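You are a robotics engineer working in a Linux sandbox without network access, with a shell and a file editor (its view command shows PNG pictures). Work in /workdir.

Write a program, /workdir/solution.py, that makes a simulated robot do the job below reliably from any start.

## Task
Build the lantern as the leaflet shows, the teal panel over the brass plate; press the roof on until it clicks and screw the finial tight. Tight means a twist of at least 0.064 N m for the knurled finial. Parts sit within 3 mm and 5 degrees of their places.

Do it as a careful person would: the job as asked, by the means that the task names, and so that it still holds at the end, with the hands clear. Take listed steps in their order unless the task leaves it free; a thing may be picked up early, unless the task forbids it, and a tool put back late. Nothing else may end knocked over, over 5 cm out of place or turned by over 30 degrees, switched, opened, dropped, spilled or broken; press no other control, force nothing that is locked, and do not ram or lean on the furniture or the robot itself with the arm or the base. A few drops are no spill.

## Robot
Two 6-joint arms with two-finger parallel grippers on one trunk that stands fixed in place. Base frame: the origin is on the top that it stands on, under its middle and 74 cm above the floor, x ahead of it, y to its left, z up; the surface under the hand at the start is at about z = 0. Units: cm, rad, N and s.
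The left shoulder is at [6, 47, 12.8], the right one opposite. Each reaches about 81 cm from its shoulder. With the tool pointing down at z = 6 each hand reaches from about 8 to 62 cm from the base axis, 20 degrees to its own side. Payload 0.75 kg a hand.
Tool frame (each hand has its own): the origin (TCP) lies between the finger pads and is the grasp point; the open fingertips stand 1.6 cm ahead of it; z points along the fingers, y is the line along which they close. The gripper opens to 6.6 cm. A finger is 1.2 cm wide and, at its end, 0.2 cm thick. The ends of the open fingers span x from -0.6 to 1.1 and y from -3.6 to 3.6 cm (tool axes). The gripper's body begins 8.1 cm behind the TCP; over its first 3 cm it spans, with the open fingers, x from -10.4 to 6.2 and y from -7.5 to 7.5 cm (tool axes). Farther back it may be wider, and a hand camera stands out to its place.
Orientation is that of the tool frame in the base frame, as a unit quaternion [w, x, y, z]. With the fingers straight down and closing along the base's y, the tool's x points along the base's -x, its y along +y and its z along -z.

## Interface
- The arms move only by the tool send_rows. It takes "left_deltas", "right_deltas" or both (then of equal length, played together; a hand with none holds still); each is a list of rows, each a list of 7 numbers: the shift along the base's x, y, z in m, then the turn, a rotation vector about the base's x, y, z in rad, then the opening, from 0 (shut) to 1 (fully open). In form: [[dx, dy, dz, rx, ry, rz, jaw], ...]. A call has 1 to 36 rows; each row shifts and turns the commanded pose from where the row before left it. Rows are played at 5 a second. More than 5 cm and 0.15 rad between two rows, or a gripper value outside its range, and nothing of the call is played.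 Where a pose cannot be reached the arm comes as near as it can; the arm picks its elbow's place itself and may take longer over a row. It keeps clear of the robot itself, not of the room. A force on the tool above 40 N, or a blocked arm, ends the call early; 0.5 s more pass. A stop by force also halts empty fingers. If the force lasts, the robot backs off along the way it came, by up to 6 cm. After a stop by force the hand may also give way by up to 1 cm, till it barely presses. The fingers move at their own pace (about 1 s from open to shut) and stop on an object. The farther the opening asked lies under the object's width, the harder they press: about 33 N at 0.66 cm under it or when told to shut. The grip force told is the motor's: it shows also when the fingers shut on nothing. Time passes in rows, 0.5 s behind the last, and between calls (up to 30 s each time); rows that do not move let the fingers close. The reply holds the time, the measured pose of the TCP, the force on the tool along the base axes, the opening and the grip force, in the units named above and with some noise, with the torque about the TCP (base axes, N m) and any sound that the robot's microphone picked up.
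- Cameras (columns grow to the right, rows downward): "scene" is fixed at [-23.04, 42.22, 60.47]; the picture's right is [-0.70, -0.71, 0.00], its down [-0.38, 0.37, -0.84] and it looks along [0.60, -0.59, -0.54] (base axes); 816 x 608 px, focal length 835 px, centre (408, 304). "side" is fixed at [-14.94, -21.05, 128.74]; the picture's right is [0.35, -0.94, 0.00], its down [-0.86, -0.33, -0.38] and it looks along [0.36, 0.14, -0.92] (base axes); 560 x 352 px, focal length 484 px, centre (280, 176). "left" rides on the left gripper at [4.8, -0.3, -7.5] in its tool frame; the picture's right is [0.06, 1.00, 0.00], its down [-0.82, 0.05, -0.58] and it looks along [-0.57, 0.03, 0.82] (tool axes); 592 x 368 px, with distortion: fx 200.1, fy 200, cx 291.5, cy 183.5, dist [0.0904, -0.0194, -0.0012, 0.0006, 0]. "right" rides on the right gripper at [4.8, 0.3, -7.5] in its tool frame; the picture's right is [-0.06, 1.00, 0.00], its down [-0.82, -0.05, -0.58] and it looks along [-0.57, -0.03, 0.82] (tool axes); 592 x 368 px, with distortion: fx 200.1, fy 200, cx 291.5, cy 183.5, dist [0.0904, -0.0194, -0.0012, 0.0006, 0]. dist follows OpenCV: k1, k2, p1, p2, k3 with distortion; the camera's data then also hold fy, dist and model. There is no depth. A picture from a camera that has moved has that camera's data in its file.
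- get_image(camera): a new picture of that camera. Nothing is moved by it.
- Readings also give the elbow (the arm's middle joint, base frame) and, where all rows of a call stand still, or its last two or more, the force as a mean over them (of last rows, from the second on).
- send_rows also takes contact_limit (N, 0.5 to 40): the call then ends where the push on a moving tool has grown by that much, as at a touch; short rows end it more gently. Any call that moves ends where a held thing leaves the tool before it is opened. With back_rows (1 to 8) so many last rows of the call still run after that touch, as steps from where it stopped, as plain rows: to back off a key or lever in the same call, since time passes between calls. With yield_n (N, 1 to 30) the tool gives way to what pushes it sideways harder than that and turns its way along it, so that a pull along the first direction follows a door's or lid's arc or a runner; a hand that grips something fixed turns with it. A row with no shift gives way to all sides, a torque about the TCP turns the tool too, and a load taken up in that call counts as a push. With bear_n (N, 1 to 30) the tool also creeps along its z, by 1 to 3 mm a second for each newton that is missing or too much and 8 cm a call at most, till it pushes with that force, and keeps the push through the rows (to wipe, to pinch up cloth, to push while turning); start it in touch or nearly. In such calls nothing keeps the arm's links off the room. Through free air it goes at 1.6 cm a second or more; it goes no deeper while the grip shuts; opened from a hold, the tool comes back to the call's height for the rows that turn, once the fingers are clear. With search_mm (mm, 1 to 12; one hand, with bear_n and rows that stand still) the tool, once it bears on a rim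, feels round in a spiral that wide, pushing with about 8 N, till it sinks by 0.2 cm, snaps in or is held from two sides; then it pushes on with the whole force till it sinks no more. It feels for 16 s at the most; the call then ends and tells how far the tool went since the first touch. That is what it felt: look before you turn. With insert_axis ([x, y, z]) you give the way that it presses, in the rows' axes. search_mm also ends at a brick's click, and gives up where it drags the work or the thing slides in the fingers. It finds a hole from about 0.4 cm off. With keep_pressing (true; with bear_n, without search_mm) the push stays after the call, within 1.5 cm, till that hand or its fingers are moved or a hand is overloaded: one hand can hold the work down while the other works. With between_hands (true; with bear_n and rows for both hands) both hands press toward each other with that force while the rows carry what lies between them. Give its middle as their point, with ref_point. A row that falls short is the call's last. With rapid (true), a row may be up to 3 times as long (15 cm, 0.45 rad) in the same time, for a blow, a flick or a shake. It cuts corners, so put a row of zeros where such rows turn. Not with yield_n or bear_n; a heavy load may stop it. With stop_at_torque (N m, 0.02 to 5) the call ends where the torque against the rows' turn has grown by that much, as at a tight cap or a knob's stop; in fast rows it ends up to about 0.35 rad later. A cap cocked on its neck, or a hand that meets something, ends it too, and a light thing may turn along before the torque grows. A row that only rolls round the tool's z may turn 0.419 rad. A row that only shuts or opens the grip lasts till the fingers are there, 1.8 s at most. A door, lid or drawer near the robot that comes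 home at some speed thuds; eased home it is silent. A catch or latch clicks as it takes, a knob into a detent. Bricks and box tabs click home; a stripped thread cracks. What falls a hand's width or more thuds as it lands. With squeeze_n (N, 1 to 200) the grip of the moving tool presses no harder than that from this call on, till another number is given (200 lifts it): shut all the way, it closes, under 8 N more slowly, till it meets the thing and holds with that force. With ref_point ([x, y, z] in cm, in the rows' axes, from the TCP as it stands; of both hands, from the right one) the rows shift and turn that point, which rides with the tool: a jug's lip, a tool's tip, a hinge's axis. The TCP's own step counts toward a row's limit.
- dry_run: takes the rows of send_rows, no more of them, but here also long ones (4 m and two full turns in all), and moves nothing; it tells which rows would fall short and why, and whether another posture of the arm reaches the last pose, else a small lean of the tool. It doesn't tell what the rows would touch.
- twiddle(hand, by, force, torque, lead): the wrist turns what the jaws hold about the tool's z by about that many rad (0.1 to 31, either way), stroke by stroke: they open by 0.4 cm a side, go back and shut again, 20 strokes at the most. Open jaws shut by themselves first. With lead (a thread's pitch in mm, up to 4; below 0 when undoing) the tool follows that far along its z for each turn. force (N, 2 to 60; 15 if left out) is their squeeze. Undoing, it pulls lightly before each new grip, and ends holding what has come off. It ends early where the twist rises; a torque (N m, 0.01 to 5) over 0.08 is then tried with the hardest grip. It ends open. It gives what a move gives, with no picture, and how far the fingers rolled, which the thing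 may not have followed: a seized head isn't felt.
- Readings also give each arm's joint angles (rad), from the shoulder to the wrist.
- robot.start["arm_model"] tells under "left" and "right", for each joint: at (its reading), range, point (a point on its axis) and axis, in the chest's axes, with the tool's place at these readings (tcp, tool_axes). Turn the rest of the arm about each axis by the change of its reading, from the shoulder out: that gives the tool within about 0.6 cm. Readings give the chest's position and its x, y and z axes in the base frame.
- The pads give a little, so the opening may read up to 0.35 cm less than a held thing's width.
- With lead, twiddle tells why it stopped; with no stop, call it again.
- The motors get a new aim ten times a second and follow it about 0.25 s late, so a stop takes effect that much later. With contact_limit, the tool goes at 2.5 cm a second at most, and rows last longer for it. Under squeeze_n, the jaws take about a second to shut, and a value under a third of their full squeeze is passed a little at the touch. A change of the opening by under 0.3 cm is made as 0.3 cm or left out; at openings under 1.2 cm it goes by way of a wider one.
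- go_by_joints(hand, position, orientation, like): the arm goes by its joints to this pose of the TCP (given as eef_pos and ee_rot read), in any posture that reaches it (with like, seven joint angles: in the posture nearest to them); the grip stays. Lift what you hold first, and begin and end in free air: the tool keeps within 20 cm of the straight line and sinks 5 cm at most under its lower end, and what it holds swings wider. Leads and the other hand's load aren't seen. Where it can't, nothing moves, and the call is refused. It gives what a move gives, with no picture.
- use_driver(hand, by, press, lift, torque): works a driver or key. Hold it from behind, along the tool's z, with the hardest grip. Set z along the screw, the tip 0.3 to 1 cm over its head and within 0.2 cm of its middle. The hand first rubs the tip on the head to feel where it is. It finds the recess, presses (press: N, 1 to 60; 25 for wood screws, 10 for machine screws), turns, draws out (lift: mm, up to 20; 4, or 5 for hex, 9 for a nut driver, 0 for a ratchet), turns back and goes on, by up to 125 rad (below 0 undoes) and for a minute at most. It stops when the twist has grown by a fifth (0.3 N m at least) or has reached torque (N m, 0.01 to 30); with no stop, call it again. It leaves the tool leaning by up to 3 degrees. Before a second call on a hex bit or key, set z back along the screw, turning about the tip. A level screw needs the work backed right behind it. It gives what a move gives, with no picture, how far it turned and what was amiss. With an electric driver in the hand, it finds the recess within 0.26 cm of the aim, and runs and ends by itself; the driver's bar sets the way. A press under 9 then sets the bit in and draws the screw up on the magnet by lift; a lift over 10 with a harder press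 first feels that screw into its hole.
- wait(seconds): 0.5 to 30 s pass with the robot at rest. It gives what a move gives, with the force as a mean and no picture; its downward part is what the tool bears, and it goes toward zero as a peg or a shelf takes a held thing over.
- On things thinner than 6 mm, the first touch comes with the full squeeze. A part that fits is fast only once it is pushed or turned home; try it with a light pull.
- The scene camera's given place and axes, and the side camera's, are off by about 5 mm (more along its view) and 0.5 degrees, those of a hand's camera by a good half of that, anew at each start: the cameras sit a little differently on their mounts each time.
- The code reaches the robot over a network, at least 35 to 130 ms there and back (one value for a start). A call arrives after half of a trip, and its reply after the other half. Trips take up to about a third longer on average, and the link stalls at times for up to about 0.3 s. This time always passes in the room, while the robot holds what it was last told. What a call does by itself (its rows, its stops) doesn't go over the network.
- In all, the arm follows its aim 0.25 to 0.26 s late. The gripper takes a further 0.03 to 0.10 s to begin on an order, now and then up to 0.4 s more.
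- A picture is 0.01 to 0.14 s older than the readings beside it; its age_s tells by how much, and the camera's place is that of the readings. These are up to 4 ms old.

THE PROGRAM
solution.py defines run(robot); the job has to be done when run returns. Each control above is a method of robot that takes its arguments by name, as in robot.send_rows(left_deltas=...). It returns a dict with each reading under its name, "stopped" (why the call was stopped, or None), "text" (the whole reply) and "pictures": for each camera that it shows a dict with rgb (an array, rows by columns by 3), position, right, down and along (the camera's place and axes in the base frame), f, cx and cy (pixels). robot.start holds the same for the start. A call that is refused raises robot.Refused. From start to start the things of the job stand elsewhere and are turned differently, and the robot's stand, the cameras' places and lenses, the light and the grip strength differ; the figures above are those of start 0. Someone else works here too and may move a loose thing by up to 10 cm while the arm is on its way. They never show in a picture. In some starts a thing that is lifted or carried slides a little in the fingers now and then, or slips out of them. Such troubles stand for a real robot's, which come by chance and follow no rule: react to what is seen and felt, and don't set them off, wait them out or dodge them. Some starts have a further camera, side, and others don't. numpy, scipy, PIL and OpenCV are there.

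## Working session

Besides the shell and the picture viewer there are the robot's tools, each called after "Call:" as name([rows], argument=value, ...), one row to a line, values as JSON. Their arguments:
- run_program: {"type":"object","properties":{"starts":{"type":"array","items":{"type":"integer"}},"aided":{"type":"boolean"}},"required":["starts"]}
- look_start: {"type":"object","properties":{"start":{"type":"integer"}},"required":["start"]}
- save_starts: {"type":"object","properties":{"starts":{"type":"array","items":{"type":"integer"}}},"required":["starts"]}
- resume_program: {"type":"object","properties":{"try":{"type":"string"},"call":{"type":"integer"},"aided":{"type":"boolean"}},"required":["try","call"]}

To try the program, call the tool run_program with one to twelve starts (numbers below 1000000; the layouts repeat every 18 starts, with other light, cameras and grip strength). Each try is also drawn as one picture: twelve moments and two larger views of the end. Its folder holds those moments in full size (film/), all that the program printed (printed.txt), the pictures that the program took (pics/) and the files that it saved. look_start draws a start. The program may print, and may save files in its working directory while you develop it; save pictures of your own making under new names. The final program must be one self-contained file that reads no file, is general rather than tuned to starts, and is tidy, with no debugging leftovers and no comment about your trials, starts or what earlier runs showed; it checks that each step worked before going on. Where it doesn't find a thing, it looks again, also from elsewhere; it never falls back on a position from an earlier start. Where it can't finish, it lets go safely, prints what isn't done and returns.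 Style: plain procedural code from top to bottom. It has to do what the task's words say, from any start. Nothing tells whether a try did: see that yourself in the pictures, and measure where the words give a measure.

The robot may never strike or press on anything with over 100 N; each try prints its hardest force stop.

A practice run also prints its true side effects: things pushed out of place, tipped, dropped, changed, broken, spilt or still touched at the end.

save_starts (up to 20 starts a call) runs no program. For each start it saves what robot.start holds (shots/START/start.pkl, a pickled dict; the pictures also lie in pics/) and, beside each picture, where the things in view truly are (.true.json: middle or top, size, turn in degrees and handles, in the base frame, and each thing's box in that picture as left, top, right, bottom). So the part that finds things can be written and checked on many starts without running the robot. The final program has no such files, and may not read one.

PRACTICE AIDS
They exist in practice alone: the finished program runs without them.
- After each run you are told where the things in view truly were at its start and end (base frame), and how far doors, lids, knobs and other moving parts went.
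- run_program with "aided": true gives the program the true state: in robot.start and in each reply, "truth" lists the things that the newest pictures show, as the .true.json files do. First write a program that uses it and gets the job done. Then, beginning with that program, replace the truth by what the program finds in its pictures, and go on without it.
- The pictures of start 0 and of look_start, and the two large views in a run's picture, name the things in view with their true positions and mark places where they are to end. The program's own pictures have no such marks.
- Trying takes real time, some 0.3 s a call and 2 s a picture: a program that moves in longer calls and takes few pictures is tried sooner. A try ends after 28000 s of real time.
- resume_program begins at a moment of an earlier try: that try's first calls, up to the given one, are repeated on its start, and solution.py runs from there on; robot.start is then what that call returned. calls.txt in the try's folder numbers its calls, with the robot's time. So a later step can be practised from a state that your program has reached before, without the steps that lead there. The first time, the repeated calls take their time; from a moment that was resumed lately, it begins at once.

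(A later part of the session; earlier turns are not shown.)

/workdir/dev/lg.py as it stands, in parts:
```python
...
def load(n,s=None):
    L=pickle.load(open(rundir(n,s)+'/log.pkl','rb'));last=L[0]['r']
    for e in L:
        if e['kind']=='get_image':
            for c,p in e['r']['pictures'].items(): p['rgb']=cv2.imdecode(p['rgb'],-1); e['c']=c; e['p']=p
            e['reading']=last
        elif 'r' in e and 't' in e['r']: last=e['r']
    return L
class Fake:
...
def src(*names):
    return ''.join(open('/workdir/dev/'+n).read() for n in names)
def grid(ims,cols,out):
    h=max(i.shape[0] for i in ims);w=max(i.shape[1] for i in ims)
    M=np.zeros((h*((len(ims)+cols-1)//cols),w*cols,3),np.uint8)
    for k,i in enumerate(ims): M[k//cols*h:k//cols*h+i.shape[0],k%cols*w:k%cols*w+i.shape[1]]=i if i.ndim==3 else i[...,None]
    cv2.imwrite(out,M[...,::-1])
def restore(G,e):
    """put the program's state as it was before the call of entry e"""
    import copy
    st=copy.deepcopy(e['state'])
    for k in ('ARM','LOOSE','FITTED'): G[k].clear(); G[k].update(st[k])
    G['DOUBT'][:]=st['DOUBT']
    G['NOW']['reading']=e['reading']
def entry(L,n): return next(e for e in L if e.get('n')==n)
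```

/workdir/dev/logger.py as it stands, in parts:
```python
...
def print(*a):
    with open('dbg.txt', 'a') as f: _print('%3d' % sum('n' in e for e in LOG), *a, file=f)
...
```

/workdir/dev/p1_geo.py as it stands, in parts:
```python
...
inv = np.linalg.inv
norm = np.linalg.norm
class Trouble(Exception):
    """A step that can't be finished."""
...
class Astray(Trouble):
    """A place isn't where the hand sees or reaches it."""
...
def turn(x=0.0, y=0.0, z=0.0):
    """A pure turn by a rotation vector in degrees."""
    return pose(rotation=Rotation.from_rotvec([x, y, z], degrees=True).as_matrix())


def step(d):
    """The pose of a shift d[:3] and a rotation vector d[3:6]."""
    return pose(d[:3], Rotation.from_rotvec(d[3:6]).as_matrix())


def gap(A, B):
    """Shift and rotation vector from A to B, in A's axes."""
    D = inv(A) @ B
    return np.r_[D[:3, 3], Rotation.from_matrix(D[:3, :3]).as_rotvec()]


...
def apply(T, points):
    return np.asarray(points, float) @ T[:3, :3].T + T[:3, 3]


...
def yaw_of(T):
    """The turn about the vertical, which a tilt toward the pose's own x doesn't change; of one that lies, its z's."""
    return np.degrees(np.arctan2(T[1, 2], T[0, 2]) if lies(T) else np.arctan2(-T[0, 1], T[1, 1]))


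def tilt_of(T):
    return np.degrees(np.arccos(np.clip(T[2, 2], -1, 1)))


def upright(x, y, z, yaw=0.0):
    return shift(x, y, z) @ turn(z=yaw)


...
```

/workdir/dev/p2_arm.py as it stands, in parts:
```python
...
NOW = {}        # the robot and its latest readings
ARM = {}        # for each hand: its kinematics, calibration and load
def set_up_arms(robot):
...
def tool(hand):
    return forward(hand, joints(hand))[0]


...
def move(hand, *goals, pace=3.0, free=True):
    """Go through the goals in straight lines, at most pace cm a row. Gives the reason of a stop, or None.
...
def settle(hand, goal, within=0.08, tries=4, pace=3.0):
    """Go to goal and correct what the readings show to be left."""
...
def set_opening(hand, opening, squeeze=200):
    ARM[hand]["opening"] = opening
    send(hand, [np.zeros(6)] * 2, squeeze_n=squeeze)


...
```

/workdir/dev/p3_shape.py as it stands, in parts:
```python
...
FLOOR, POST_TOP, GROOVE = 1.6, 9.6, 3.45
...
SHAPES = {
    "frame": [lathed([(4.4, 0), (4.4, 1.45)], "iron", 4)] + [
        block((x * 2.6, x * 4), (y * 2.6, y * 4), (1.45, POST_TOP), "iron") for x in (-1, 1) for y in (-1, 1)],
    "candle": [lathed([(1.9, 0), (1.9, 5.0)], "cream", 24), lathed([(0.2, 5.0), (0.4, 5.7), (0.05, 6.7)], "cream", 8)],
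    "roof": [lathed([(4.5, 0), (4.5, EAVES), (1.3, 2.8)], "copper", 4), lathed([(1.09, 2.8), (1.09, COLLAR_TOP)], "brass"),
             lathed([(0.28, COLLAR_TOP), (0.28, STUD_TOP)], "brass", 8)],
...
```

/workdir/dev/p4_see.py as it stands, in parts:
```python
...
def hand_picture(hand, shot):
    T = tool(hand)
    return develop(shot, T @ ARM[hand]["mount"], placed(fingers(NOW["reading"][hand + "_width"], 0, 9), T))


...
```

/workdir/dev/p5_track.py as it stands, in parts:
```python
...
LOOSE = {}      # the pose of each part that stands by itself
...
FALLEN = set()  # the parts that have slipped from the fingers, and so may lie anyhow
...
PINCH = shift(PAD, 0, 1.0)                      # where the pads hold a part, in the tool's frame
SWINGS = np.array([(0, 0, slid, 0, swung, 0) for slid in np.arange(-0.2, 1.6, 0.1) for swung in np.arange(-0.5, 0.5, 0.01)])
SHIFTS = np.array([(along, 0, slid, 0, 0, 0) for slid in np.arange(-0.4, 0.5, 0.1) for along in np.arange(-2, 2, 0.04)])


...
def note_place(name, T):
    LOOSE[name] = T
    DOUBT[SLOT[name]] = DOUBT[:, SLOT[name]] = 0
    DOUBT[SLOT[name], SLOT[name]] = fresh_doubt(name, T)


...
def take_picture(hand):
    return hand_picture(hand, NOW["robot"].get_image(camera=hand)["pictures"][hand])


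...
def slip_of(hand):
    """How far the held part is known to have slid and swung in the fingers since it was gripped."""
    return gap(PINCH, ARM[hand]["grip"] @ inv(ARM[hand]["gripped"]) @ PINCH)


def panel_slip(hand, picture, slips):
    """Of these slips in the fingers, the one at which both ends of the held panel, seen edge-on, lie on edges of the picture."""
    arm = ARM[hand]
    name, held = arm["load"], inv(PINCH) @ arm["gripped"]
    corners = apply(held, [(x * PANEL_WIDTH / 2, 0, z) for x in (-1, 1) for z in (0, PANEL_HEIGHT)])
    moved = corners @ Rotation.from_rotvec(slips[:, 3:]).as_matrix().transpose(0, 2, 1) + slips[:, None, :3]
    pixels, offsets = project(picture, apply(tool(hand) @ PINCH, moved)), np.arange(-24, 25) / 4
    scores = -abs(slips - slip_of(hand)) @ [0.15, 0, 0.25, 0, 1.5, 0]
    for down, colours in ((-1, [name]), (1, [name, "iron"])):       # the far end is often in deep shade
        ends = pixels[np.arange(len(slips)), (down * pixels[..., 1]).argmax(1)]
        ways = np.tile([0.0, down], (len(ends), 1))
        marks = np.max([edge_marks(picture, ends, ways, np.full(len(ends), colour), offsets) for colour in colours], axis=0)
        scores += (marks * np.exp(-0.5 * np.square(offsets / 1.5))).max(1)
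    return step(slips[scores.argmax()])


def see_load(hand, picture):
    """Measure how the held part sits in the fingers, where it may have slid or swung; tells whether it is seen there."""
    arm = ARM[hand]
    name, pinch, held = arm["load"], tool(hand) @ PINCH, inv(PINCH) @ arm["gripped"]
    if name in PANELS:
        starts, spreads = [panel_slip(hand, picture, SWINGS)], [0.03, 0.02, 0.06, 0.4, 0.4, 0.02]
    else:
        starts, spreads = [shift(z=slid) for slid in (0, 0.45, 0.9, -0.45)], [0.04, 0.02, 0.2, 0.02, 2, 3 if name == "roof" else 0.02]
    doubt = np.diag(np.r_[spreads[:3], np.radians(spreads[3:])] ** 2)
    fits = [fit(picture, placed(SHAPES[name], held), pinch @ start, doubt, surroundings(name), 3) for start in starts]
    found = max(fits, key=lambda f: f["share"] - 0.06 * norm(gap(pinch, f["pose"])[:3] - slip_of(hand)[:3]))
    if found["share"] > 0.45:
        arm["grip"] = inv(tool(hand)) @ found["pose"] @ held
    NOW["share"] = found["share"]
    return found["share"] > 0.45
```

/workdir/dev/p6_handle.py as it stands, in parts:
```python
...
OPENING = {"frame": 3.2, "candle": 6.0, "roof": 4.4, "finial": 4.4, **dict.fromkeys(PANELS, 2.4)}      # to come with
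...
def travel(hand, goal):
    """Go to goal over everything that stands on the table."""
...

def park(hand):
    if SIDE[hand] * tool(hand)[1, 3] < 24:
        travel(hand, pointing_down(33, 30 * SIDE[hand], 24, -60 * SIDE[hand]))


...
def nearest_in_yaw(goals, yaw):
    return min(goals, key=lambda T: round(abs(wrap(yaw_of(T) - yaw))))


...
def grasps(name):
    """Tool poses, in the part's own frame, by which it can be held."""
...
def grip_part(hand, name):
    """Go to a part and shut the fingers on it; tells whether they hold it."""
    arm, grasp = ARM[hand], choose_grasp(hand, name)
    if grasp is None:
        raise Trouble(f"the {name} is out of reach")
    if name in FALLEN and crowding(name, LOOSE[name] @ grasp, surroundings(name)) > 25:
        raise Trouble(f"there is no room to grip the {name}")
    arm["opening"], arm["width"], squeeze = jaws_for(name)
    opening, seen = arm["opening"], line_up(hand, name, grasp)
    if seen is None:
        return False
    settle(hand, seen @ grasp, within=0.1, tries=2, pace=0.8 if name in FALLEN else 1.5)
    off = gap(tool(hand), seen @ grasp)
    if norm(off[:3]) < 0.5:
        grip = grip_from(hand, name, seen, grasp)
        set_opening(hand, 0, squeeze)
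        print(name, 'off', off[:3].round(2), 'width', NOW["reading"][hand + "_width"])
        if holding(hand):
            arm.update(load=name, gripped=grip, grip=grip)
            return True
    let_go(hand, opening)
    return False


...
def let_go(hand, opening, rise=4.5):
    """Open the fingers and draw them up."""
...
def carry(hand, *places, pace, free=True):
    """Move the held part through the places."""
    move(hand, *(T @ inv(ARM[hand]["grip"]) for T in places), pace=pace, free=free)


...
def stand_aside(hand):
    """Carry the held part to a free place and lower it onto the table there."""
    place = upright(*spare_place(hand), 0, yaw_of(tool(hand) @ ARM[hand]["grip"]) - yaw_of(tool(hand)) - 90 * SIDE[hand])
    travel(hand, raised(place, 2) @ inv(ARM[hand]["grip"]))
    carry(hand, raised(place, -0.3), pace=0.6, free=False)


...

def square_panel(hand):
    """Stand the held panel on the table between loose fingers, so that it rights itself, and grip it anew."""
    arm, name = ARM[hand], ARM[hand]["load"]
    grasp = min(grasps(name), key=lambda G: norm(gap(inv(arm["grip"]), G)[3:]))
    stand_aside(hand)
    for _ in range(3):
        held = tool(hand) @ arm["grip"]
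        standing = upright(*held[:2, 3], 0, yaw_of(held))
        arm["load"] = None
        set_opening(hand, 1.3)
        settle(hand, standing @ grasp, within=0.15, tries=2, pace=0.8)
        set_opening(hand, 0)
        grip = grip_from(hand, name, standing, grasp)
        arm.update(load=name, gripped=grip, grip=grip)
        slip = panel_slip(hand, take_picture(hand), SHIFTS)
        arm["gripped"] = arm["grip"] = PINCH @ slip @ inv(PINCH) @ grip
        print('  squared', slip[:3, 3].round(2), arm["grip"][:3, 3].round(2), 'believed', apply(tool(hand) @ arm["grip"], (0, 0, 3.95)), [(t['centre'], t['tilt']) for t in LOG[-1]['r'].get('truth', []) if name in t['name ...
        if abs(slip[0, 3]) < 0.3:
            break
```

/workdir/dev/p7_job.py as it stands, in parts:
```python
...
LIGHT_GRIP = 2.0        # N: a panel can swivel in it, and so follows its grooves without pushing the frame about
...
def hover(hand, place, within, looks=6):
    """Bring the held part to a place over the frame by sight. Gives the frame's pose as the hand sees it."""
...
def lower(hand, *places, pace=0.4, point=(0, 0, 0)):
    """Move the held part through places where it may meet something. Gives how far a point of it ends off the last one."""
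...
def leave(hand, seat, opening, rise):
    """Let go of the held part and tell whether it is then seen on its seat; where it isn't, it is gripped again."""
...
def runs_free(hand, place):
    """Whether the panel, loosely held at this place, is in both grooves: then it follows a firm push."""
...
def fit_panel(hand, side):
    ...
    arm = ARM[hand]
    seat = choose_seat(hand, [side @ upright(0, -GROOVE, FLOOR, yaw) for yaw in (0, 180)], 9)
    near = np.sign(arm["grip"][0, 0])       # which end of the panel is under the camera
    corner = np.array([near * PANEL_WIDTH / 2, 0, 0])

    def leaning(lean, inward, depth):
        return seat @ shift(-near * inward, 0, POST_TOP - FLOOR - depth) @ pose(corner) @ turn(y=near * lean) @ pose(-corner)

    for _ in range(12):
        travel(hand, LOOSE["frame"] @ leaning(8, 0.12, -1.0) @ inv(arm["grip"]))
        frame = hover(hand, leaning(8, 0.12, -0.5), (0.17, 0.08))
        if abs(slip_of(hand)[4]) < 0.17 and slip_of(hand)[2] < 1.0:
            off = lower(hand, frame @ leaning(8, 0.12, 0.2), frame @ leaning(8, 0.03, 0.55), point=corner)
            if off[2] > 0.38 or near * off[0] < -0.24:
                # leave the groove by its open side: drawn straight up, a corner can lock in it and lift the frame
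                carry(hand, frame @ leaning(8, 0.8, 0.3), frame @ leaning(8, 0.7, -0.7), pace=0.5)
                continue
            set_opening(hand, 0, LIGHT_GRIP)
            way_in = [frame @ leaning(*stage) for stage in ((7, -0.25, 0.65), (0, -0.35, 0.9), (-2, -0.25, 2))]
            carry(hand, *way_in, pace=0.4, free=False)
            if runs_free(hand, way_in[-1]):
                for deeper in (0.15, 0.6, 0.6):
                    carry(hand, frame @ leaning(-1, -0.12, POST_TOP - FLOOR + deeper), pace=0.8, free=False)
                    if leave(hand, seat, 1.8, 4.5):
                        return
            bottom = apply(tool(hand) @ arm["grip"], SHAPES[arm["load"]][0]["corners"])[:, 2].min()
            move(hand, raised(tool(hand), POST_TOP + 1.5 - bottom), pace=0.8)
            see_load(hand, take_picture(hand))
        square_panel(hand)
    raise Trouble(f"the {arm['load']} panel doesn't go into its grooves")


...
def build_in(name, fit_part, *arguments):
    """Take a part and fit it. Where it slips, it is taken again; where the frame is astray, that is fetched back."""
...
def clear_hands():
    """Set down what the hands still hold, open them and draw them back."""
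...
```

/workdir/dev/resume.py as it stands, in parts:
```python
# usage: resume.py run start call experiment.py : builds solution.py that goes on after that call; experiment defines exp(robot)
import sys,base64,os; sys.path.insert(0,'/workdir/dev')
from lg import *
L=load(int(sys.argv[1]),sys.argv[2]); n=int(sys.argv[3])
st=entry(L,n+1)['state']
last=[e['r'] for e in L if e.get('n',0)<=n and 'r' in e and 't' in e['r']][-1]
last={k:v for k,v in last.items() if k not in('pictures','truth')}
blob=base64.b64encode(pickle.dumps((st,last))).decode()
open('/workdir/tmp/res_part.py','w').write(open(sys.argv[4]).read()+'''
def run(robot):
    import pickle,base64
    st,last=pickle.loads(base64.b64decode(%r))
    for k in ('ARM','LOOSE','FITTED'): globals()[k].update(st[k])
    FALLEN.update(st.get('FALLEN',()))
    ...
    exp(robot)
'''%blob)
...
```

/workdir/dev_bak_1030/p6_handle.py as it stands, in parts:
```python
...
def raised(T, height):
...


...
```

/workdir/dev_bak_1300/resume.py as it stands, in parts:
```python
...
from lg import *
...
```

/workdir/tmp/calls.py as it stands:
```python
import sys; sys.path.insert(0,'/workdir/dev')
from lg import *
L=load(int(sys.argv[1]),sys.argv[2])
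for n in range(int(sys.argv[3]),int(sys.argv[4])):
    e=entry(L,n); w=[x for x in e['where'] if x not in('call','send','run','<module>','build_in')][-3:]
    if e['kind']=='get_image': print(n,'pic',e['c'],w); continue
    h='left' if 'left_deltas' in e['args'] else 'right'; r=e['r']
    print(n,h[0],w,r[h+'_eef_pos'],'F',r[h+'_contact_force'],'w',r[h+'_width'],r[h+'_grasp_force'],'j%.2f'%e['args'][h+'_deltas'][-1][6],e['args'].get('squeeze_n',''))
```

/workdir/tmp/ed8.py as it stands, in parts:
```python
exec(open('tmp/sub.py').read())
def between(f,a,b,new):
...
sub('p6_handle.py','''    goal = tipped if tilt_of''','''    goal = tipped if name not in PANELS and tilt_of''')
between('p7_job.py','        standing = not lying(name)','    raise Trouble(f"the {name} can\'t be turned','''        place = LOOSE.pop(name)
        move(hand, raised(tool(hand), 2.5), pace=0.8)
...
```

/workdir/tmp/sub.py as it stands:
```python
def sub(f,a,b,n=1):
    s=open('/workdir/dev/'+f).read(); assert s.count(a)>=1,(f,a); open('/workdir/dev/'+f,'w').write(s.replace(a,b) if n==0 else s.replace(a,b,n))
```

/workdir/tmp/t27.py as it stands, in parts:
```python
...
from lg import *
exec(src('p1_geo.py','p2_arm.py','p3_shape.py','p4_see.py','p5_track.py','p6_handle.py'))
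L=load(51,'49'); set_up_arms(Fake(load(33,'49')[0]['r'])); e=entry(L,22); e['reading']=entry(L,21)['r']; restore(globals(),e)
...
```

View /workdir/tmp/a.png

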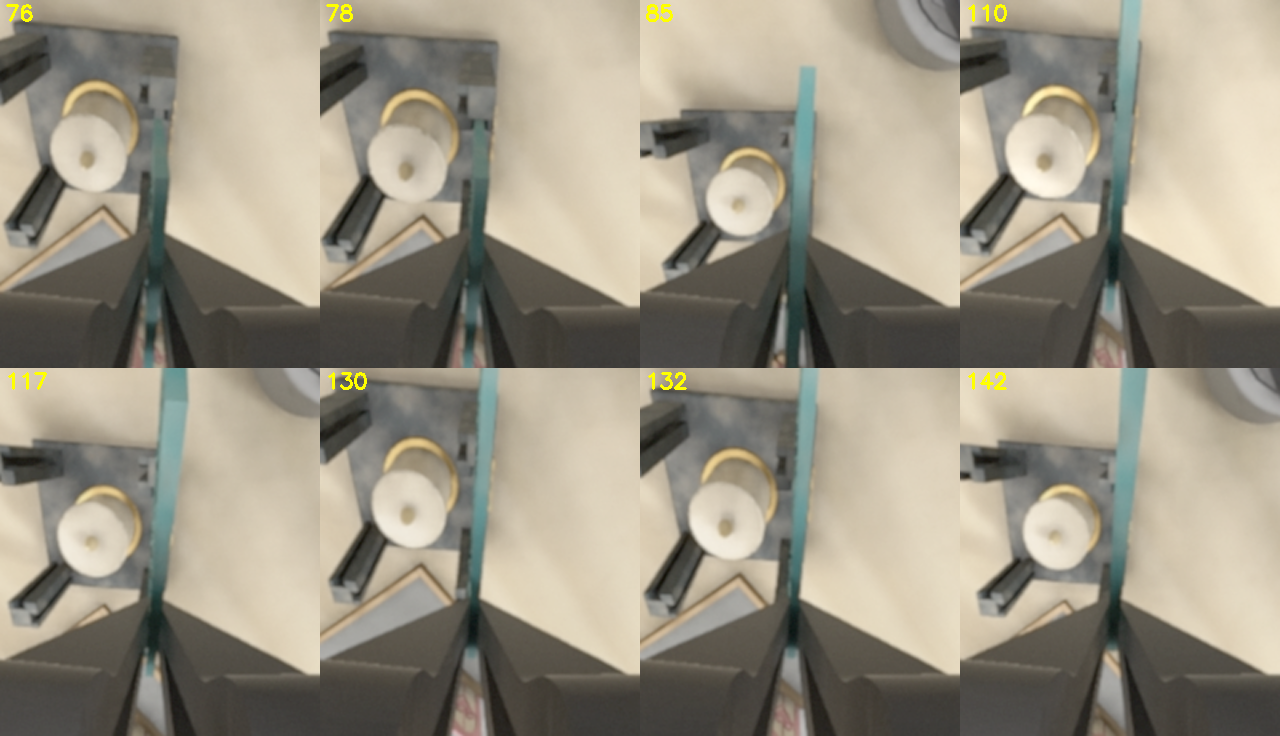

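```bash
cd /workdir && grep -c squared runs/03[0-3]_*/dbg.txt | grep -v ":0" | tr '\n' ' '; cat > tmp/x.py <<'EOF'
exec(open('tmp/sub.py').read())
s=open('dev/p6_handle.py').read()
s=s[:s.index('def square_panel(hand):')]+'''def stand_panel(hand):
    """Stand the held panel on the table, to be taken anew. It rights itself between loose fingers, which then set it plumb."""
    arm, name = ARM[hand], ARM[hand]["load"]
    stand_aside(hand)
    held = tool(hand) @ arm["grip"]
    standing = upright(*held[:2, 3], 0, yaw_of(held))
    arm["load"] = None
    FALLEN.add(name)
    note_place(name, standing)
    move(hand, tool(hand))
    set_opening(hand, 1.3)
    settle(hand, nearest_in_yaw([standing @ G for G in grasps(name)], yaw_of(tool(hand))), within=0.15, tries=2, pace=0.8)
    set_opening(hand, 0, 4)
    let_go(hand, OPENING[name])
'''
open('dev/p6_handle.py','w').write(s)
sub('p6_handle.py','''            park(hand)
            square_panel(taker)
''','')
sub('p6_handle.py','''    settle(hand, seen @ grasp, within=0.1, tries=2, pace=0.8 if name in FALLEN else 1.5)
''','''    if name in FALLEN:      # the fingertips may meet the table
        settle(hand, raised(seen @ grasp, 0.7), within=0.1, tries=2, pace=0.8)
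        move(hand, seen @ grasp, pace=0.3, free=False)
        move(hand, tool(hand))
    else:
        settle(hand, seen @ grasp, within=0.1, tries=2, pace=1.5)
''')
sub('p7_job.py','''    for _ in range(12):
        travel(hand, LOOSE["frame"] @ leaning(8, 0.12, -1.0) @ inv(arm["grip"]))
        frame = hover(hand, leaning(8, 0.12, -0.5), (0.17, 0.08))
        if abs(slip_of(hand)[4]) < 0.17 and slip_of(hand)[2] < 1.0:
            off = lower(hand, frame @ leaning(8, 0.12, 0.2), frame @ leaning(8, 0.03, 0.55), point=corner)
            if off[2] > 0.38 or near * off[0] < -0.24:
                # leave the groove by its open side: drawn straight up, a corner can lock in it and lift the frame
                carry(hand, frame @ leaning(8, 0.8, 0.3), frame @ leaning(8, 0.7, -0.7), pace=0.5)
                continue
            set_opening(hand, 0, LIGHT_GRIP)
            way_in = [frame @ leaning(*stage) for stage in ((7, -0.25, 0.65), (0, -0.35, 0.9), (-2, -0.25, 2))]
            carry(hand, *way_in, pace=0.4, free=False)
            if runs_free(hand, way_in[-1]):
                for deeper in (0.15, 0.6, 0.6):
                    carry(hand, frame @ leaning(-1, -0.12, POST_TOP - FLOOR + deeper), pace=0.8, free=False)
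                    if leave(hand, seat, 1.8, 4.5):
                        return
            bottom = apply(tool(hand) @ arm["grip"], SHAPES[arm["load"]][0]["corners"])[:, 2].min()
            move(hand, raised(tool(hand), POST_TOP + 1.5 - bottom), pace=0.8)
            see_load(hand, take_picture(hand))
        square_panel(hand)
    raise Trouble(f"the {arm['load']} panel doesn't go into its grooves")
''','''    name = arm["load"]
    for _ in range(6):
        travel(hand, LOOSE["frame"] @ leaning(8, 0.12, -1.0) @ inv(arm["grip"]))
        frame = hover(hand, leaning(8, 0.12, -0.5), (0.17, 0.08))
        if abs(slip_of(hand)[4]) > 0.17 or slip_of(hand)[2] > 1.0:
            break
        off = lower(hand, frame @ leaning(8, 0.12, 0.2), frame @ leaning(8, 0.03, 0.55), point=corner)
        if off[2] > 0.38 or near * off[0] < -0.24:
            # leave the groove by its open side: drawn straight up, a corner can lock in it and lift the frame
            carry(hand, frame @ leaning(8, 0.8, 0.3), frame @ leaning(8, 0.7, -0.7), pace=0.5)
            continue
        set_opening(hand, 0, LIGHT_GRIP)
        way_in = [frame @ leaning(*stage) for stage in ((7, -0.25, 0.65), (0, -0.35, 0.9), (-2, -0.25, 2))]
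        carry(hand, *way_in, pace=0.4, free=False)
        if runs_free(hand, way_in[-1]):
            for deeper in (0.15, 0.6, 0.6):
                carry(hand, frame @ leaning(-1, -0.12, POST_TOP - FLOOR + deeper), pace=0.8, free=False)
                if leave(hand, seat, 1.8, 4.5):
                    return
        bottom = apply(tool(hand) @ arm["grip"], SHAPES[name][0]["corners"])[:, 2].min()
        move(hand, raised(tool(hand), POST_TOP + 1.5 - bottom), pace=0.8)
        see_load(hand, take_picture(hand))
        break
    stand_panel(hand)
    raise Astray(f"the {name} panel didn't enter its grooves and is taken anew")
''')
sub('p5_track.py','''SHIFTS = np.array([(along, 0, slid, 0, 0, 0) for slid in np.arange(-0.4, 0.5, 0.1) for along in np.arange(-2, 2, 0.04)])
''','')
sub('p5_track.py','''def panel_slip(hand, picture, slips):
    """Of these slips in the fingers, the one at which''','''def panel_slip(hand, picture):
    """The slip in the fingers at which''')
s=open('dev/p5_track.py').read()
s=s.replace('panel_slip(hand, picture, SWINGS)','panel_slip(hand, picture)').replace('SWINGS =','SLIPS =')
a=s.index('def panel_slip'); b=s.index('def see_load')
s=s[:a]+s[a:b].replace('slips','SLIPS')+s[b:]
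open('dev/p5_track.py','w').write(s)
EOF
python tmp/x.py; cat > tmp/e5.py <<'EOF'
def exp(robot):
    NOW['heard']=''
    stand_panel('left')
    side=min((turn(z=90*k) for k in range(4)),key=lambda S:norm(apply(LOOSE['frame']@S,(0,-3.45,0))[:2]-(14,2.3)))
    hand=build_in('teal',fit_panel,side)
    clear_hands()
EOF
python dev/resume.py 52 104 85 tmp/e5.py
```

```text
runs/030_start16/dbg.txt:1 runs/031_start16/dbg.txt:2 runs/032_start37/dbg.txt:2 runs/033_start50/dbg.txt:2 
```

Call:
resume_program(try="052_start104", call=85, aided=true)

```text
start 104: the program ran to its end; ended at 250 s after 58 calls; force stops 0; side effects: none; picture: runs/053_start104/film.png
truly, at the start (base frame, cm): lantern frame middle [32.9, -5.5, 4.8], turned -173.0 degrees; teal lantern panel middle [37.0, 15.7, 4.5], turned -94.0 degrees; pink lantern panel middle [26.8, 16.4, 4.5], turned -94.0 degrees; brown lantern panel middle [41.7, 15.4, 4.5], turned -94.0 degrees; gold lantern panel middle [31.8, 16.0, 4.5], turned -94.0 degrees; battery candle middle [26.1, -26.8, 3.9], turned -79.0 degrees; lantern roof middle [37.2, -31.8, 3.2], turned -79.0 degrees; knurled finial middle [27.3, -35.7, 2.1], turned -79.0 degrees; panel tray middle [34.4, 15.9, 0.9], turned -94.0 degrees; lantern tray middle [32.6, -31.6, 0.6], turned -79.0 degrees; fretwork lantern leaflet middle [61.4, -4.0, 13.3], turned -90.0 degrees; pink t-shirt middle [31.5, 50.7, 2.2], its own corners (two of the hem, then the upper outer ends) [[33.8, 45.6, 0.3], [30.9, 51.1, 0.2], [37.7, 53.9, 0.1], [20.0, 46.3, 0.2]], the middle of its top edge [28.0, 55.2, 0.2], 22% lying open
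truly, at the end (base frame, cm): lantern frame middle [16.5, 0.1, 4.8], turned -133.0 degrees; teal lantern panel middle [14.1, 2.5, 5.6], turned -133.0 degrees; pink lantern panel middle [26.8, 16.4, 4.5], turned -94.0 degrees; brown lantern panel middle [41.7, 15.4, 4.5], turned -94.0 degrees; gold lantern panel middle [31.8, 16.0, 4.5], turned -94.0 degrees; battery candle middle [16.6, 0.1, 5.0], turned -31.0 degrees; lantern roof middle [37.2, -31.8, 3.2], turned -79.0 degrees; knurled finial middle [27.3, -35.7, 2.1], turned -79.0 degrees; lantern tray middle [32.6, -31.6, 0.6], turned -79.0 degrees; panel tray middle [34.4, 15.9, 0.9], turned -94.0 degrees; pink t-shirt middle [31.5, 50.7, 2.2], its own corners (two of the hem, then the upper outer ends) [[33.8, 45.6, 0.3], [30.9, 51.1, 0.2], [37.7, 53.9, 0.1], [20.0, 46.3, 0.2]], the middle of its top edge [28.0, 55.2, 0.2], 22% lying open; fretwork lantern leaflet middle [61.4, -4.0, 13.3], turned -90.0 degrees
real 80 s, cpu 7 s
```

```bash
cd /workdir && cut -c1-150 runs/053_start104/dbg.txt | grep -v "^ *File\|^ *~" | head -30
```

```text
 22 teal off [0.04 0.01 0.35] width 5.82
 37 teal off [-0.01 -0.01  0.1 ] width 0.18
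 46   hover 1 True [-0.01  0.04 -0.1 ] grip [0.3  0.03 6.69] T(0.39 -3.42) z10.0 y-1 t8 F[16.5, 0.1] -132 t0
 48   lower [ 0.    0.15 -0.27] T(0.45 -3.49) z8.9 y-1 t8 F[16.5, 0.1] -132 t0
 52   lower [ 0.02 -0.01 -0.56] T(0.45 -3.49) z8.9 y-1 t8 F[16.5, 0.1] -132 t0
 57   left teal [ 0.   -0.01 -0.  ] [0.98 0.33] T(-0.12 -3.39) z1.6 y0 t0 F[16.5, 0.1] -133 t0
```

```bash
cd /workdir && python tmp/calls.py 53 104 1 12 | cut -c1-120; ls runs/053_start104/film | head -20; python - <<'EOF'
import sys; sys.path.insert(0,'/workdir/dev')
from lg import *
exec(src('p1_geo.py','p2_arm.py','p3_shape.py','p4_see.py','p5_track.py'))
L=load(52,'104')
for n in (78,85,86):
    a=entry(L,n)['state']['ARM']['left']; print(n,gap(PINCH, a["grip"] @ inv(a["gripped"]) @ PINCH))
L=load(53,'104')
for e in L[1:14]:
    for t in e['r'].get('truth',[]):
        if 'teal' in t['name']: print(e['n'],t['centre'],t['yaw'],t['tilt'])
fs=sorted(glob.glob('runs/053_start104/film/*'))[:3]
grid([cv2.imread(f)[...,::-1][150:480,400:816] for f in fs],3,'tmp/a.png')
EOF
```

```text
1 l ['stand_aside', 'travel', 'move'] [13.01, 20.64, 8.83] F [-0.3, -1.0, 2.1] w 0.18 32.6 j0.00 
2 l ['stand_aside', 'carry', 'move'] [13.03, 20.5, 6.24] F [0.2, 1.6, 10.6] w 0.18 33.0 j0.00 
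3 l ['exp', 'stand_panel', 'move'] [13.04, 20.41, 6.26] F [0.0, 1.7, 8.0] w 0.18 33.4 j0.00 
4 l ['exp', 'stand_panel', 'set_opening'] [13.04, 20.46, 6.27] F [0.1, 3.7, -1.7] w 1.28 0.1 j0.20 200
5 l ['stand_panel', 'settle', 'move'] [13.19, 20.45, 6.24] F [0.7, 0.2, -1.4] w 1.28 0.1 j0.20 
6 l ['exp', 'stand_panel', 'set_opening'] [13.2, 20.42, 6.26] F [0.6, 3.5, -0.8] w 0.26 5.0 j0.00 4
7 l ['stand_panel', 'let_go', 'set_opening'] [13.15, 20.38, 6.27] F [-0.2, -0.1, -1.2] w 2.36 0.0 j0.36 200
8 l ['stand_panel', 'let_go', 'move'] [13.17, 20.5, 10.56] F [-0.3, 2.9, -4.9] w 2.36 0.0 j0.36 
9 l ['line_up', 'travel', 'move'] [16.65, 20.19, 11.77] F [-0.9, -2.9, 0.6] w 2.36 0.0 j0.36 
10 pic left ['grip_part', 'line_up', 'take_picture']
11 l ['look_around', 'travel', 'move'] [23.31, 21.15, 23.66] F [-2.2, 3.7, -5.6] w 6.6 0.0 j1.00 
00_0s.png
01_16s.png
02_29s.png
03_49s.png
04_68s.png
05_88s.png
06_106s.png
07_127s.png
08_158s.png
09_193s.png
10_216s.png
11_250s.png
78 [ 0.    0.   -0.19 -0.   -0.01 -0.  ]
85 [ 0.01  0.01 -0.2  -0.01 -0.01 -0.  ]
86 [ 0.02  0.06 -0.1  -0.01  0.07  0.  ]
1 [12.9, 20.9, 7.4] -90.0 36
2 [12.9, 20.8, 4.8] -89.0 36
3 [12.9, 20.7, 4.8] -89.0 35
4 [12.9, 23.4, 3.0] 0.0 90
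5 [12.9, 23.4, 3.0] 0.0 90
6 [13.1, 23.4, 3.0] -1.0 90
7 [13.5, 23.4, 2.9] 1.0 90
8 [16.4, 23.4, 0.2] 0.0 90
9 [16.4, 23.4, 0.2] 0.0 90
10 [16.4, 23.4, 0.2] 0.0 90
11 [16.4, 23.4, 0.2] 0.0 90
12 [16.4, 23.4, 0.2] 0.0 90
13 [16.4, 23.4, 0.2] 0.0 90
```

```bash
cd /workdir && cat > tmp/t28.py <<'EOF'
import sys; sys.path.insert(0,'/workdir/dev')
from lg import *
exec(src('p1_geo.py','p2_arm.py','p3_shape.py','p4_see.py','p5_track.py'))
ims=[]
for run,st in ((30,'16'),(31,'16'),(32,'37'),(33,'50'),(52,'104')):
    L=load(run,st); set_up_arms(Fake(load(33,'48')[0]['r']))
    for e in L:
        if e['kind']=='get_image' and e['where'][-3:-1]==['fit_panel','take_picture']:
            restore(globals(),e); h=e['c']; P=hand_picture(h,e['p']); a=ARM[h]; out=[]
            for pr,sl in ((0,0),(-0.35,-0.5)):
                SLIPS=np.array([(0, 0, slid, 0, swung, 0) for slid in np.arange(-1.6, 1.6, 0.1) for swung in np.arange(-0.9, 0.5, 0.01)])
                a['grip']=PINCH@step(np.array((0,0,sl,0,pr,0)))@inv(PINCH)@a['gripped']
                out.append(gap(np.eye(4),panel_slip(h,P))[[2,4]])
            t=[(t['tilt'],t['centre']) for t in e['r'].get('truth',[]) if a['load'] in t['name']]
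            print(run,st,e['n'],a['load'],out,t,tool(h)[:3,3],'hand tilt %.0f'%tilt_of(tool(h)@turn(y=180)))
            ims.append((255*(e['p']['rgb'][:,230:360]/255.)**.6).astype(np.uint8).repeat(2,0).repeat(2,1)[:600])
grid(ims,8,'tmp/a.png')
EOF
python tmp/t28.py
```

```text
Traceback (most recent call last):
  File "/workdir/tmp/t28.py", line 17, in <module>
    grid(ims,8,'tmp/a.png')
    ~~~~^^^^^^^^^^^^^^^^^^^
  File "/workdir/dev/lg.py", line 20, in grid
    h=max(i.shape[0] for i in ims);w=max(i.shape[1] for i in ims)
ValueError: max() iterable argument is empty
```

```bash
cd /workdir && sed -i "s/e\['where'\]\[-3:-1\]==\['fit_panel','take_picture'\]/'fit_panel take_picture' in ' '.join(e['where'])/" tmp/t28.py && python tmp/t28.py
```

```text
32 37 136 brown [array([-0.7 ,  0.05]), array([-0.4 , -0.35])] [] [19.18  2.84 17.53] hand tilt 2
33 50 113 pink [array([-0.9 ,  0.07]), array([-0.7 , -0.41])] [] [14.28 -2.43 17.4 ] hand tilt 1
52 104 85 teal [array([-0.1 ,  0.07]), array([ 0.1 , -0.34])] [] [13.6   1.88 17.46] hand tilt 5
52 104 117 teal [array([0.4, 0.1]), array([ 0.6 , -0.35])] [] [14.11  2.74 17.32] hand tilt 3
52 104 142 teal [array([0.6, 0. ]), array([ 0.5 , -0.38])] [] [14.12  2.73 18.67] hand tilt 3
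```

View /workdir/tmp/a.png

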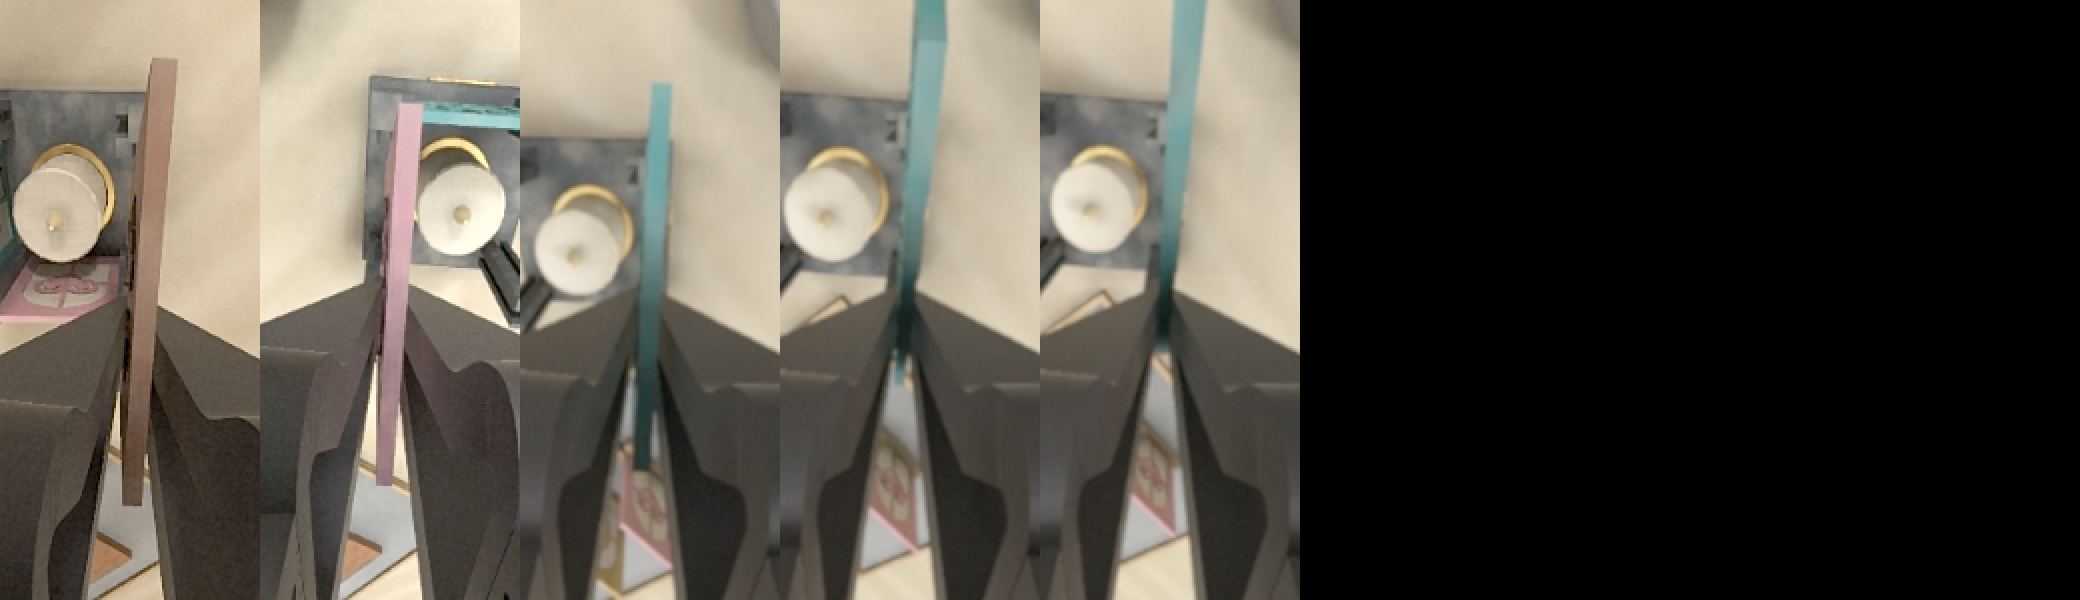

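```bash
cd /workdir && cat > tmp/x.py <<'EOF'
exec(open('tmp/sub.py').read())
sub('p7_job.py','''                if leave(hand, seat, 1.8, 4.5):
                    return
        bottom =''','''                if leave(hand, seat, 1.8, 4.5):
                    return
        else:       # with its far corner on the post, the panel has swung its top toward the camera
            arm["grip"] = PINCH @ turn(y=-24) @ inv(PINCH) @ arm["gripped"]
        bottom =''')
EOF
python tmp/x.py; sed -i "s/^    stand_panel('left')/    a=ARM['left']; a['grip']=PINCH@turn(y=-24)@inv(PINCH)@a['gripped']; see_load('left',take_picture('left')); print(slip_of('left')); stand_panel('left')/" tmp/e5.py; python dev/resume.py 52 104 85 tmp/e5.py
```

```text
(no output)
```

Call:
resume_program(try="052_start104", call=85, aided=true)

```text
start 104: the program ran to its end; ended at 255 s after 69 calls; force stops 0; side effects: none; picture: runs/054_start104/film.png
truly, at the start (base frame, cm): lantern frame middle [32.9, -5.5, 4.8], turned -173.0 degrees; teal lantern panel middle [37.0, 15.7, 4.5], turned -94.0 degrees; pink lantern panel middle [26.8, 16.4, 4.5], turned -94.0 degrees; brown lantern panel middle [41.7, 15.4, 4.5], turned -94.0 degrees; gold lantern panel middle [31.8, 16.0, 4.5], turned -94.0 degrees; battery candle middle [26.1, -26.8, 3.9], turned -79.0 degrees; lantern roof middle [37.2, -31.8, 3.2], turned -79.0 degrees; knurled finial middle [27.3, -35.7, 2.1], turned -79.0 degrees; panel tray middle [34.4, 15.9, 0.9], turned -94.0 degrees; lantern tray middle [32.6, -31.6, 0.6], turned -79.0 degrees; fretwork lantern leaflet middle [61.4, -4.0, 13.3], turned -90.0 degrees; pink t-shirt middle [31.5, 50.7, 2.2], its own corners (two of the hem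, then the upper outer ends) [[33.8, 45.6, 0.3], [30.9, 51.1, 0.2], [37.7, 53.9, 0.1], [20.0, 46.3, 0.2]], the middle of its top edge [28.0, 55.2, 0.2], 22% lying open
truly, at the end (base frame, cm): lantern frame middle [16.5, 0.0, 4.8], turned -132.0 degrees; teal lantern panel middle [14.0, 2.2, 5.6], turned -132.0 degrees; pink lantern panel middle [26.8, 16.4, 4.5], turned -94.0 degrees; brown lantern panel middle [41.7, 15.4, 4.5], turned -94.0 degrees; gold lantern panel middle [31.8, 16.0, 4.5], turned -94.0 degrees; battery candle middle [16.6, -0.1, 5.0], turned -31.0 degrees; lantern roof middle [37.2, -31.8, 3.2], turned -79.0 degrees; knurled finial middle [27.3, -35.7, 2.1], turned -79.0 degrees; lantern tray middle [32.6, -31.6, 0.6], turned -79.0 degrees; panel tray middle [34.4, 15.9, 0.9], turned -94.0 degrees; pink t-shirt middle [31.5, 50.7, 2.2], its own corners (two of the hem, then the upper outer ends) [[33.8, 45.6, 0.3], [30.9, 51.1, 0.2], [37.7, 53.9, 0.1], [20.0, 46.3, 0.2]], the middle of its top edge [28.0, 55.2, 0.2], 22% lying open; fretwork lantern leaflet middle [61.4, -4.0, 13.3], turned -90.0 degrees
real 86 s, cpu 9 s
```

```bash
cd /workdir && cut -c1-150 runs/054_start104/dbg.txt | grep -v "^ *File\|^ *~" | head -30; cat > tmp/tru.py <<'EOF'
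import sys; sys.path.insert(0,'/workdir/dev')
from lg import *
L=load(int(sys.argv[1]),sys.argv[2])
for e in L[int(sys.argv[4]):int(sys.argv[5])+1]:
    for t in e['r'].get('truth',[]):
        if sys.argv[3] in t['name']: print(e['n'],t['centre'],t['yaw'],t['tilt'],end=' | ')
EOF
python tmp/tru.py 54 104 teal 1 16
```

```text
  1 [ 0.02  0.06 -0.02 -0.01 -0.42 -0.  ]
 24 teal off [0.06 0.16 0.34] width 5.8
 41 teal off [-0.09  0.06  0.08] width 0.18
 56   hover 4 True [-0.09 -0.04 -0.19] grip [0.26 0.02 6.68] T(0.46 -3.35) z9.9 y0 t8 F[16.5, 0.1] -132 t0
 58   lower [ 0.12 -0.03  0.07] T(0.53 -3.43) z9.2 y-1 t8 F[16.5, 0.1] -132 t0
 62   lower [ 0.   -0.09  0.25] T(0.53 -3.43) z9.2 y-1 t8 F[16.5, 0.1] -132 t0
 68   left teal [-0.   -0.03  0.03] [1.   0.33] T(0.04 -3.33) z1.6 y0 t0 F[16.5, 0.0] -132 t0
1 [13.4, 1.7, 15.8] 45.0 27 | 2 [12.9, 21.4, 7.4] -90.0 8 | 3 [13.0, 21.1, 4.6] -90.0 8 | 4 [12.9, 21.1, 4.6] -90.0 8 | 5 [12.9, 20.6, 4.0] -90.0 0 | 6 [12.9, 20.6, 4.0] -90.0 0 | 7 [13.1, 20.6, 4.0] -90.0 0 | 8 [13.7, 20.6, 3.9] -90.0 9 | 9 [17.5, 20.6, 0.2] -89.0 90 | 10 [17.5, 20.6, 0.2] -89.0 90 | 11 [17.5, 20.6, 0.2] -89.0 90 | 12 [17.5, 20.6, 0.2] -89.0 90 | 13 [17.5, 20.6, 0.2] -89.0 90 | 14 [17.5, 20.6, 0.2] -89.0 90 | 15 [17.5, 20.6, 0.2] -89.0 90 | 16 [17.5, 20.6, 0.2] -89.0 90 | 
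```

```bash
cd /workdir && cat > tmp/x.py <<'EOF'
exec(open('tmp/sub.py').read())
s=open('dev/p6_handle.py').read()
s=s[:s.index('def stand_panel(hand):')]+'''def stand_panel(hand):
    """Stand the held panel on the table, where it rights itself, to be taken anew."""
    name = ARM[hand]["load"]
    stand_aside(hand)
    held = tool(hand) @ ARM[hand]["grip"]
    let_go(hand, OPENING[name])
    FALLEN.add(name)
    note_place(name, upright(*held[:2, 3], 0, yaw_of(held)))
'''
open('dev/p6_handle.py','w').write(s)
EOF
python tmp/x.py; python dev/resume.py 52 104 85 tmp/e5.py
```

```text
(no output)
```

Call:
resume_program(try="052_start104", call=85, aided=true)

```text
start 104: the program ran to its end; ended at 254 s after 68 calls; force stops 0; side effects: none; picture: runs/055_start104/film.png
truly, at the start (base frame, cm): lantern frame middle [32.9, -5.5, 4.8], turned -173.0 degrees; teal lantern panel middle [37.0, 15.7, 4.5], turned -94.0 degrees; pink lantern panel middle [26.8, 16.4, 4.5], turned -94.0 degrees; brown lantern panel middle [41.7, 15.4, 4.5], turned -94.0 degrees; gold lantern panel middle [31.8, 16.0, 4.5], turned -94.0 degrees; battery candle middle [26.1, -26.8, 3.9], turned -79.0 degrees; lantern roof middle [37.2, -31.8, 3.2], turned -79.0 degrees; knurled finial middle [27.3, -35.7, 2.1], turned -79.0 degrees; panel tray middle [34.4, 15.9, 0.9], turned -94.0 degrees; lantern tray middle [32.6, -31.6, 0.6], turned -79.0 degrees; fretwork lantern leaflet middle [61.4, -4.0, 13.3], turned -90.0 degrees; pink t-shirt middle [31.5, 50.7, 2.2], its own corners (two of the hem, then the upper outer ends) [[33.8, 45.6, 0.3], [30.9, 51.1, 0.2], [37.7, 53.9, 0.1], [20.0, 46.3, 0.2]], the middle of its top edge [28.0, 55.2, 0.2],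 22% lying open
truly, at the end (base frame, cm): lantern frame middle [16.5, 0.0, 4.8], turned -132.0 degrees; teal lantern panel middle [14.0, 2.3, 5.6], turned 47.0 degrees; pink lantern panel middle [26.8, 16.4, 4.5], turned -94.0 degrees; brown lantern panel middle [41.7, 15.4, 4.5], turned -94.0 degrees; gold lantern panel middle [31.8, 16.0, 4.5], turned -94.0 degrees; battery candle middle [16.5, -0.1, 5.0], turned -31.0 degrees; lantern roof middle [37.2, -31.8, 3.2], turned -79.0 degrees; knurled finial middle [27.3, -35.7, 2.1], turned -79.0 degrees; lantern tray middle [32.6, -31.6, 0.6], turned -79.0 degrees; panel tray middle [34.4, 15.9, 0.9], turned -94.0 degrees; pink t-shirt middle [31.5, 50.7, 2.2], its own corners (two of the hem, then the upper outer ends) [[33.8, 45.6, 0.3], [30.9, 51.1, 0.2], [37.7, 53.9, 0.1], [20.0, 46.3, 0.2]], the middle of its top edge [28.0, 55.2, 0.2], 22% lying open; fretwork lantern leaflet middle [61.4, -4.0, 13.3], turned -90.0 degrees
real 93 s, cpu 9 s
```

```bash
cd /workdir && cut -c1-150 runs/055_start104/dbg.txt | grep -v "^ *File\|^ *~" | head -30; python tmp/tru.py 55 104 teal 1 16
```

```text
  1 [ 0.02  0.06 -0.02 -0.01 -0.42 -0.  ]
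 23 teal off [ 0.04 -0.05  0.38] width 5.82
 38 teal off [-0.07 -0.02  0.35] width 0.18
 55   hover 5 True [-0.08 -0.11 -0.1 ] grip [0.42 0.03 6.86] T(0.46 -3.35) z10.0 y-1 t9 F[16.5, 0.1] -132 t0
 57   lower [-0.07 -0.09 -0.13] T(0.60 -3.36) z8.9 y-1 t9 F[16.5, 0.1] -132 t0
 61   lower [-0.13 -0.05  0.14] T(0.60 -3.36) z8.9 y-1 t9 F[16.5, 0.1] -132 t0
 67   left teal [ 0.   -0.02  0.02] [1.   0.33] T(-0.04 -3.40) z1.6 y-1 t0 F[16.5, 0.0] -132 t0
1 [13.4, 1.7, 15.8] 45.0 27 | 2 [12.8, 21.3, 7.4] -90.0 8 | 3 [12.9, 21.2, 4.5] -90.0 8 | 4 [12.3, 20.0, 3.9] -90.0 9 | 5 [8.5, 20.1, 0.2] -91.0 90 | 6 [8.5, 20.1, 0.2] -91.0 90 | 7 [8.5, 20.1, 0.2] -91.0 90 | 8 [8.5, 20.1, 0.2] -91.0 90 | 9 [8.5, 20.1, 0.2] -91.0 90 | 10 [8.5, 20.1, 0.2] -91.0 90 | 11 [8.5, 20.1, 0.2] -91.0 90 | 12 [8.5, 20.1, 0.2] -91.0 90 | 13 [8.5, 20.1, 0.2] -91.0 90 | 14 [8.5, 20.1, 0.2] -91.0 90 | 15 [8.5, 20.1, 0.2] -91.0 90 | 16 [8.5, 20.1, 0.2] -91.0 90 | 
```

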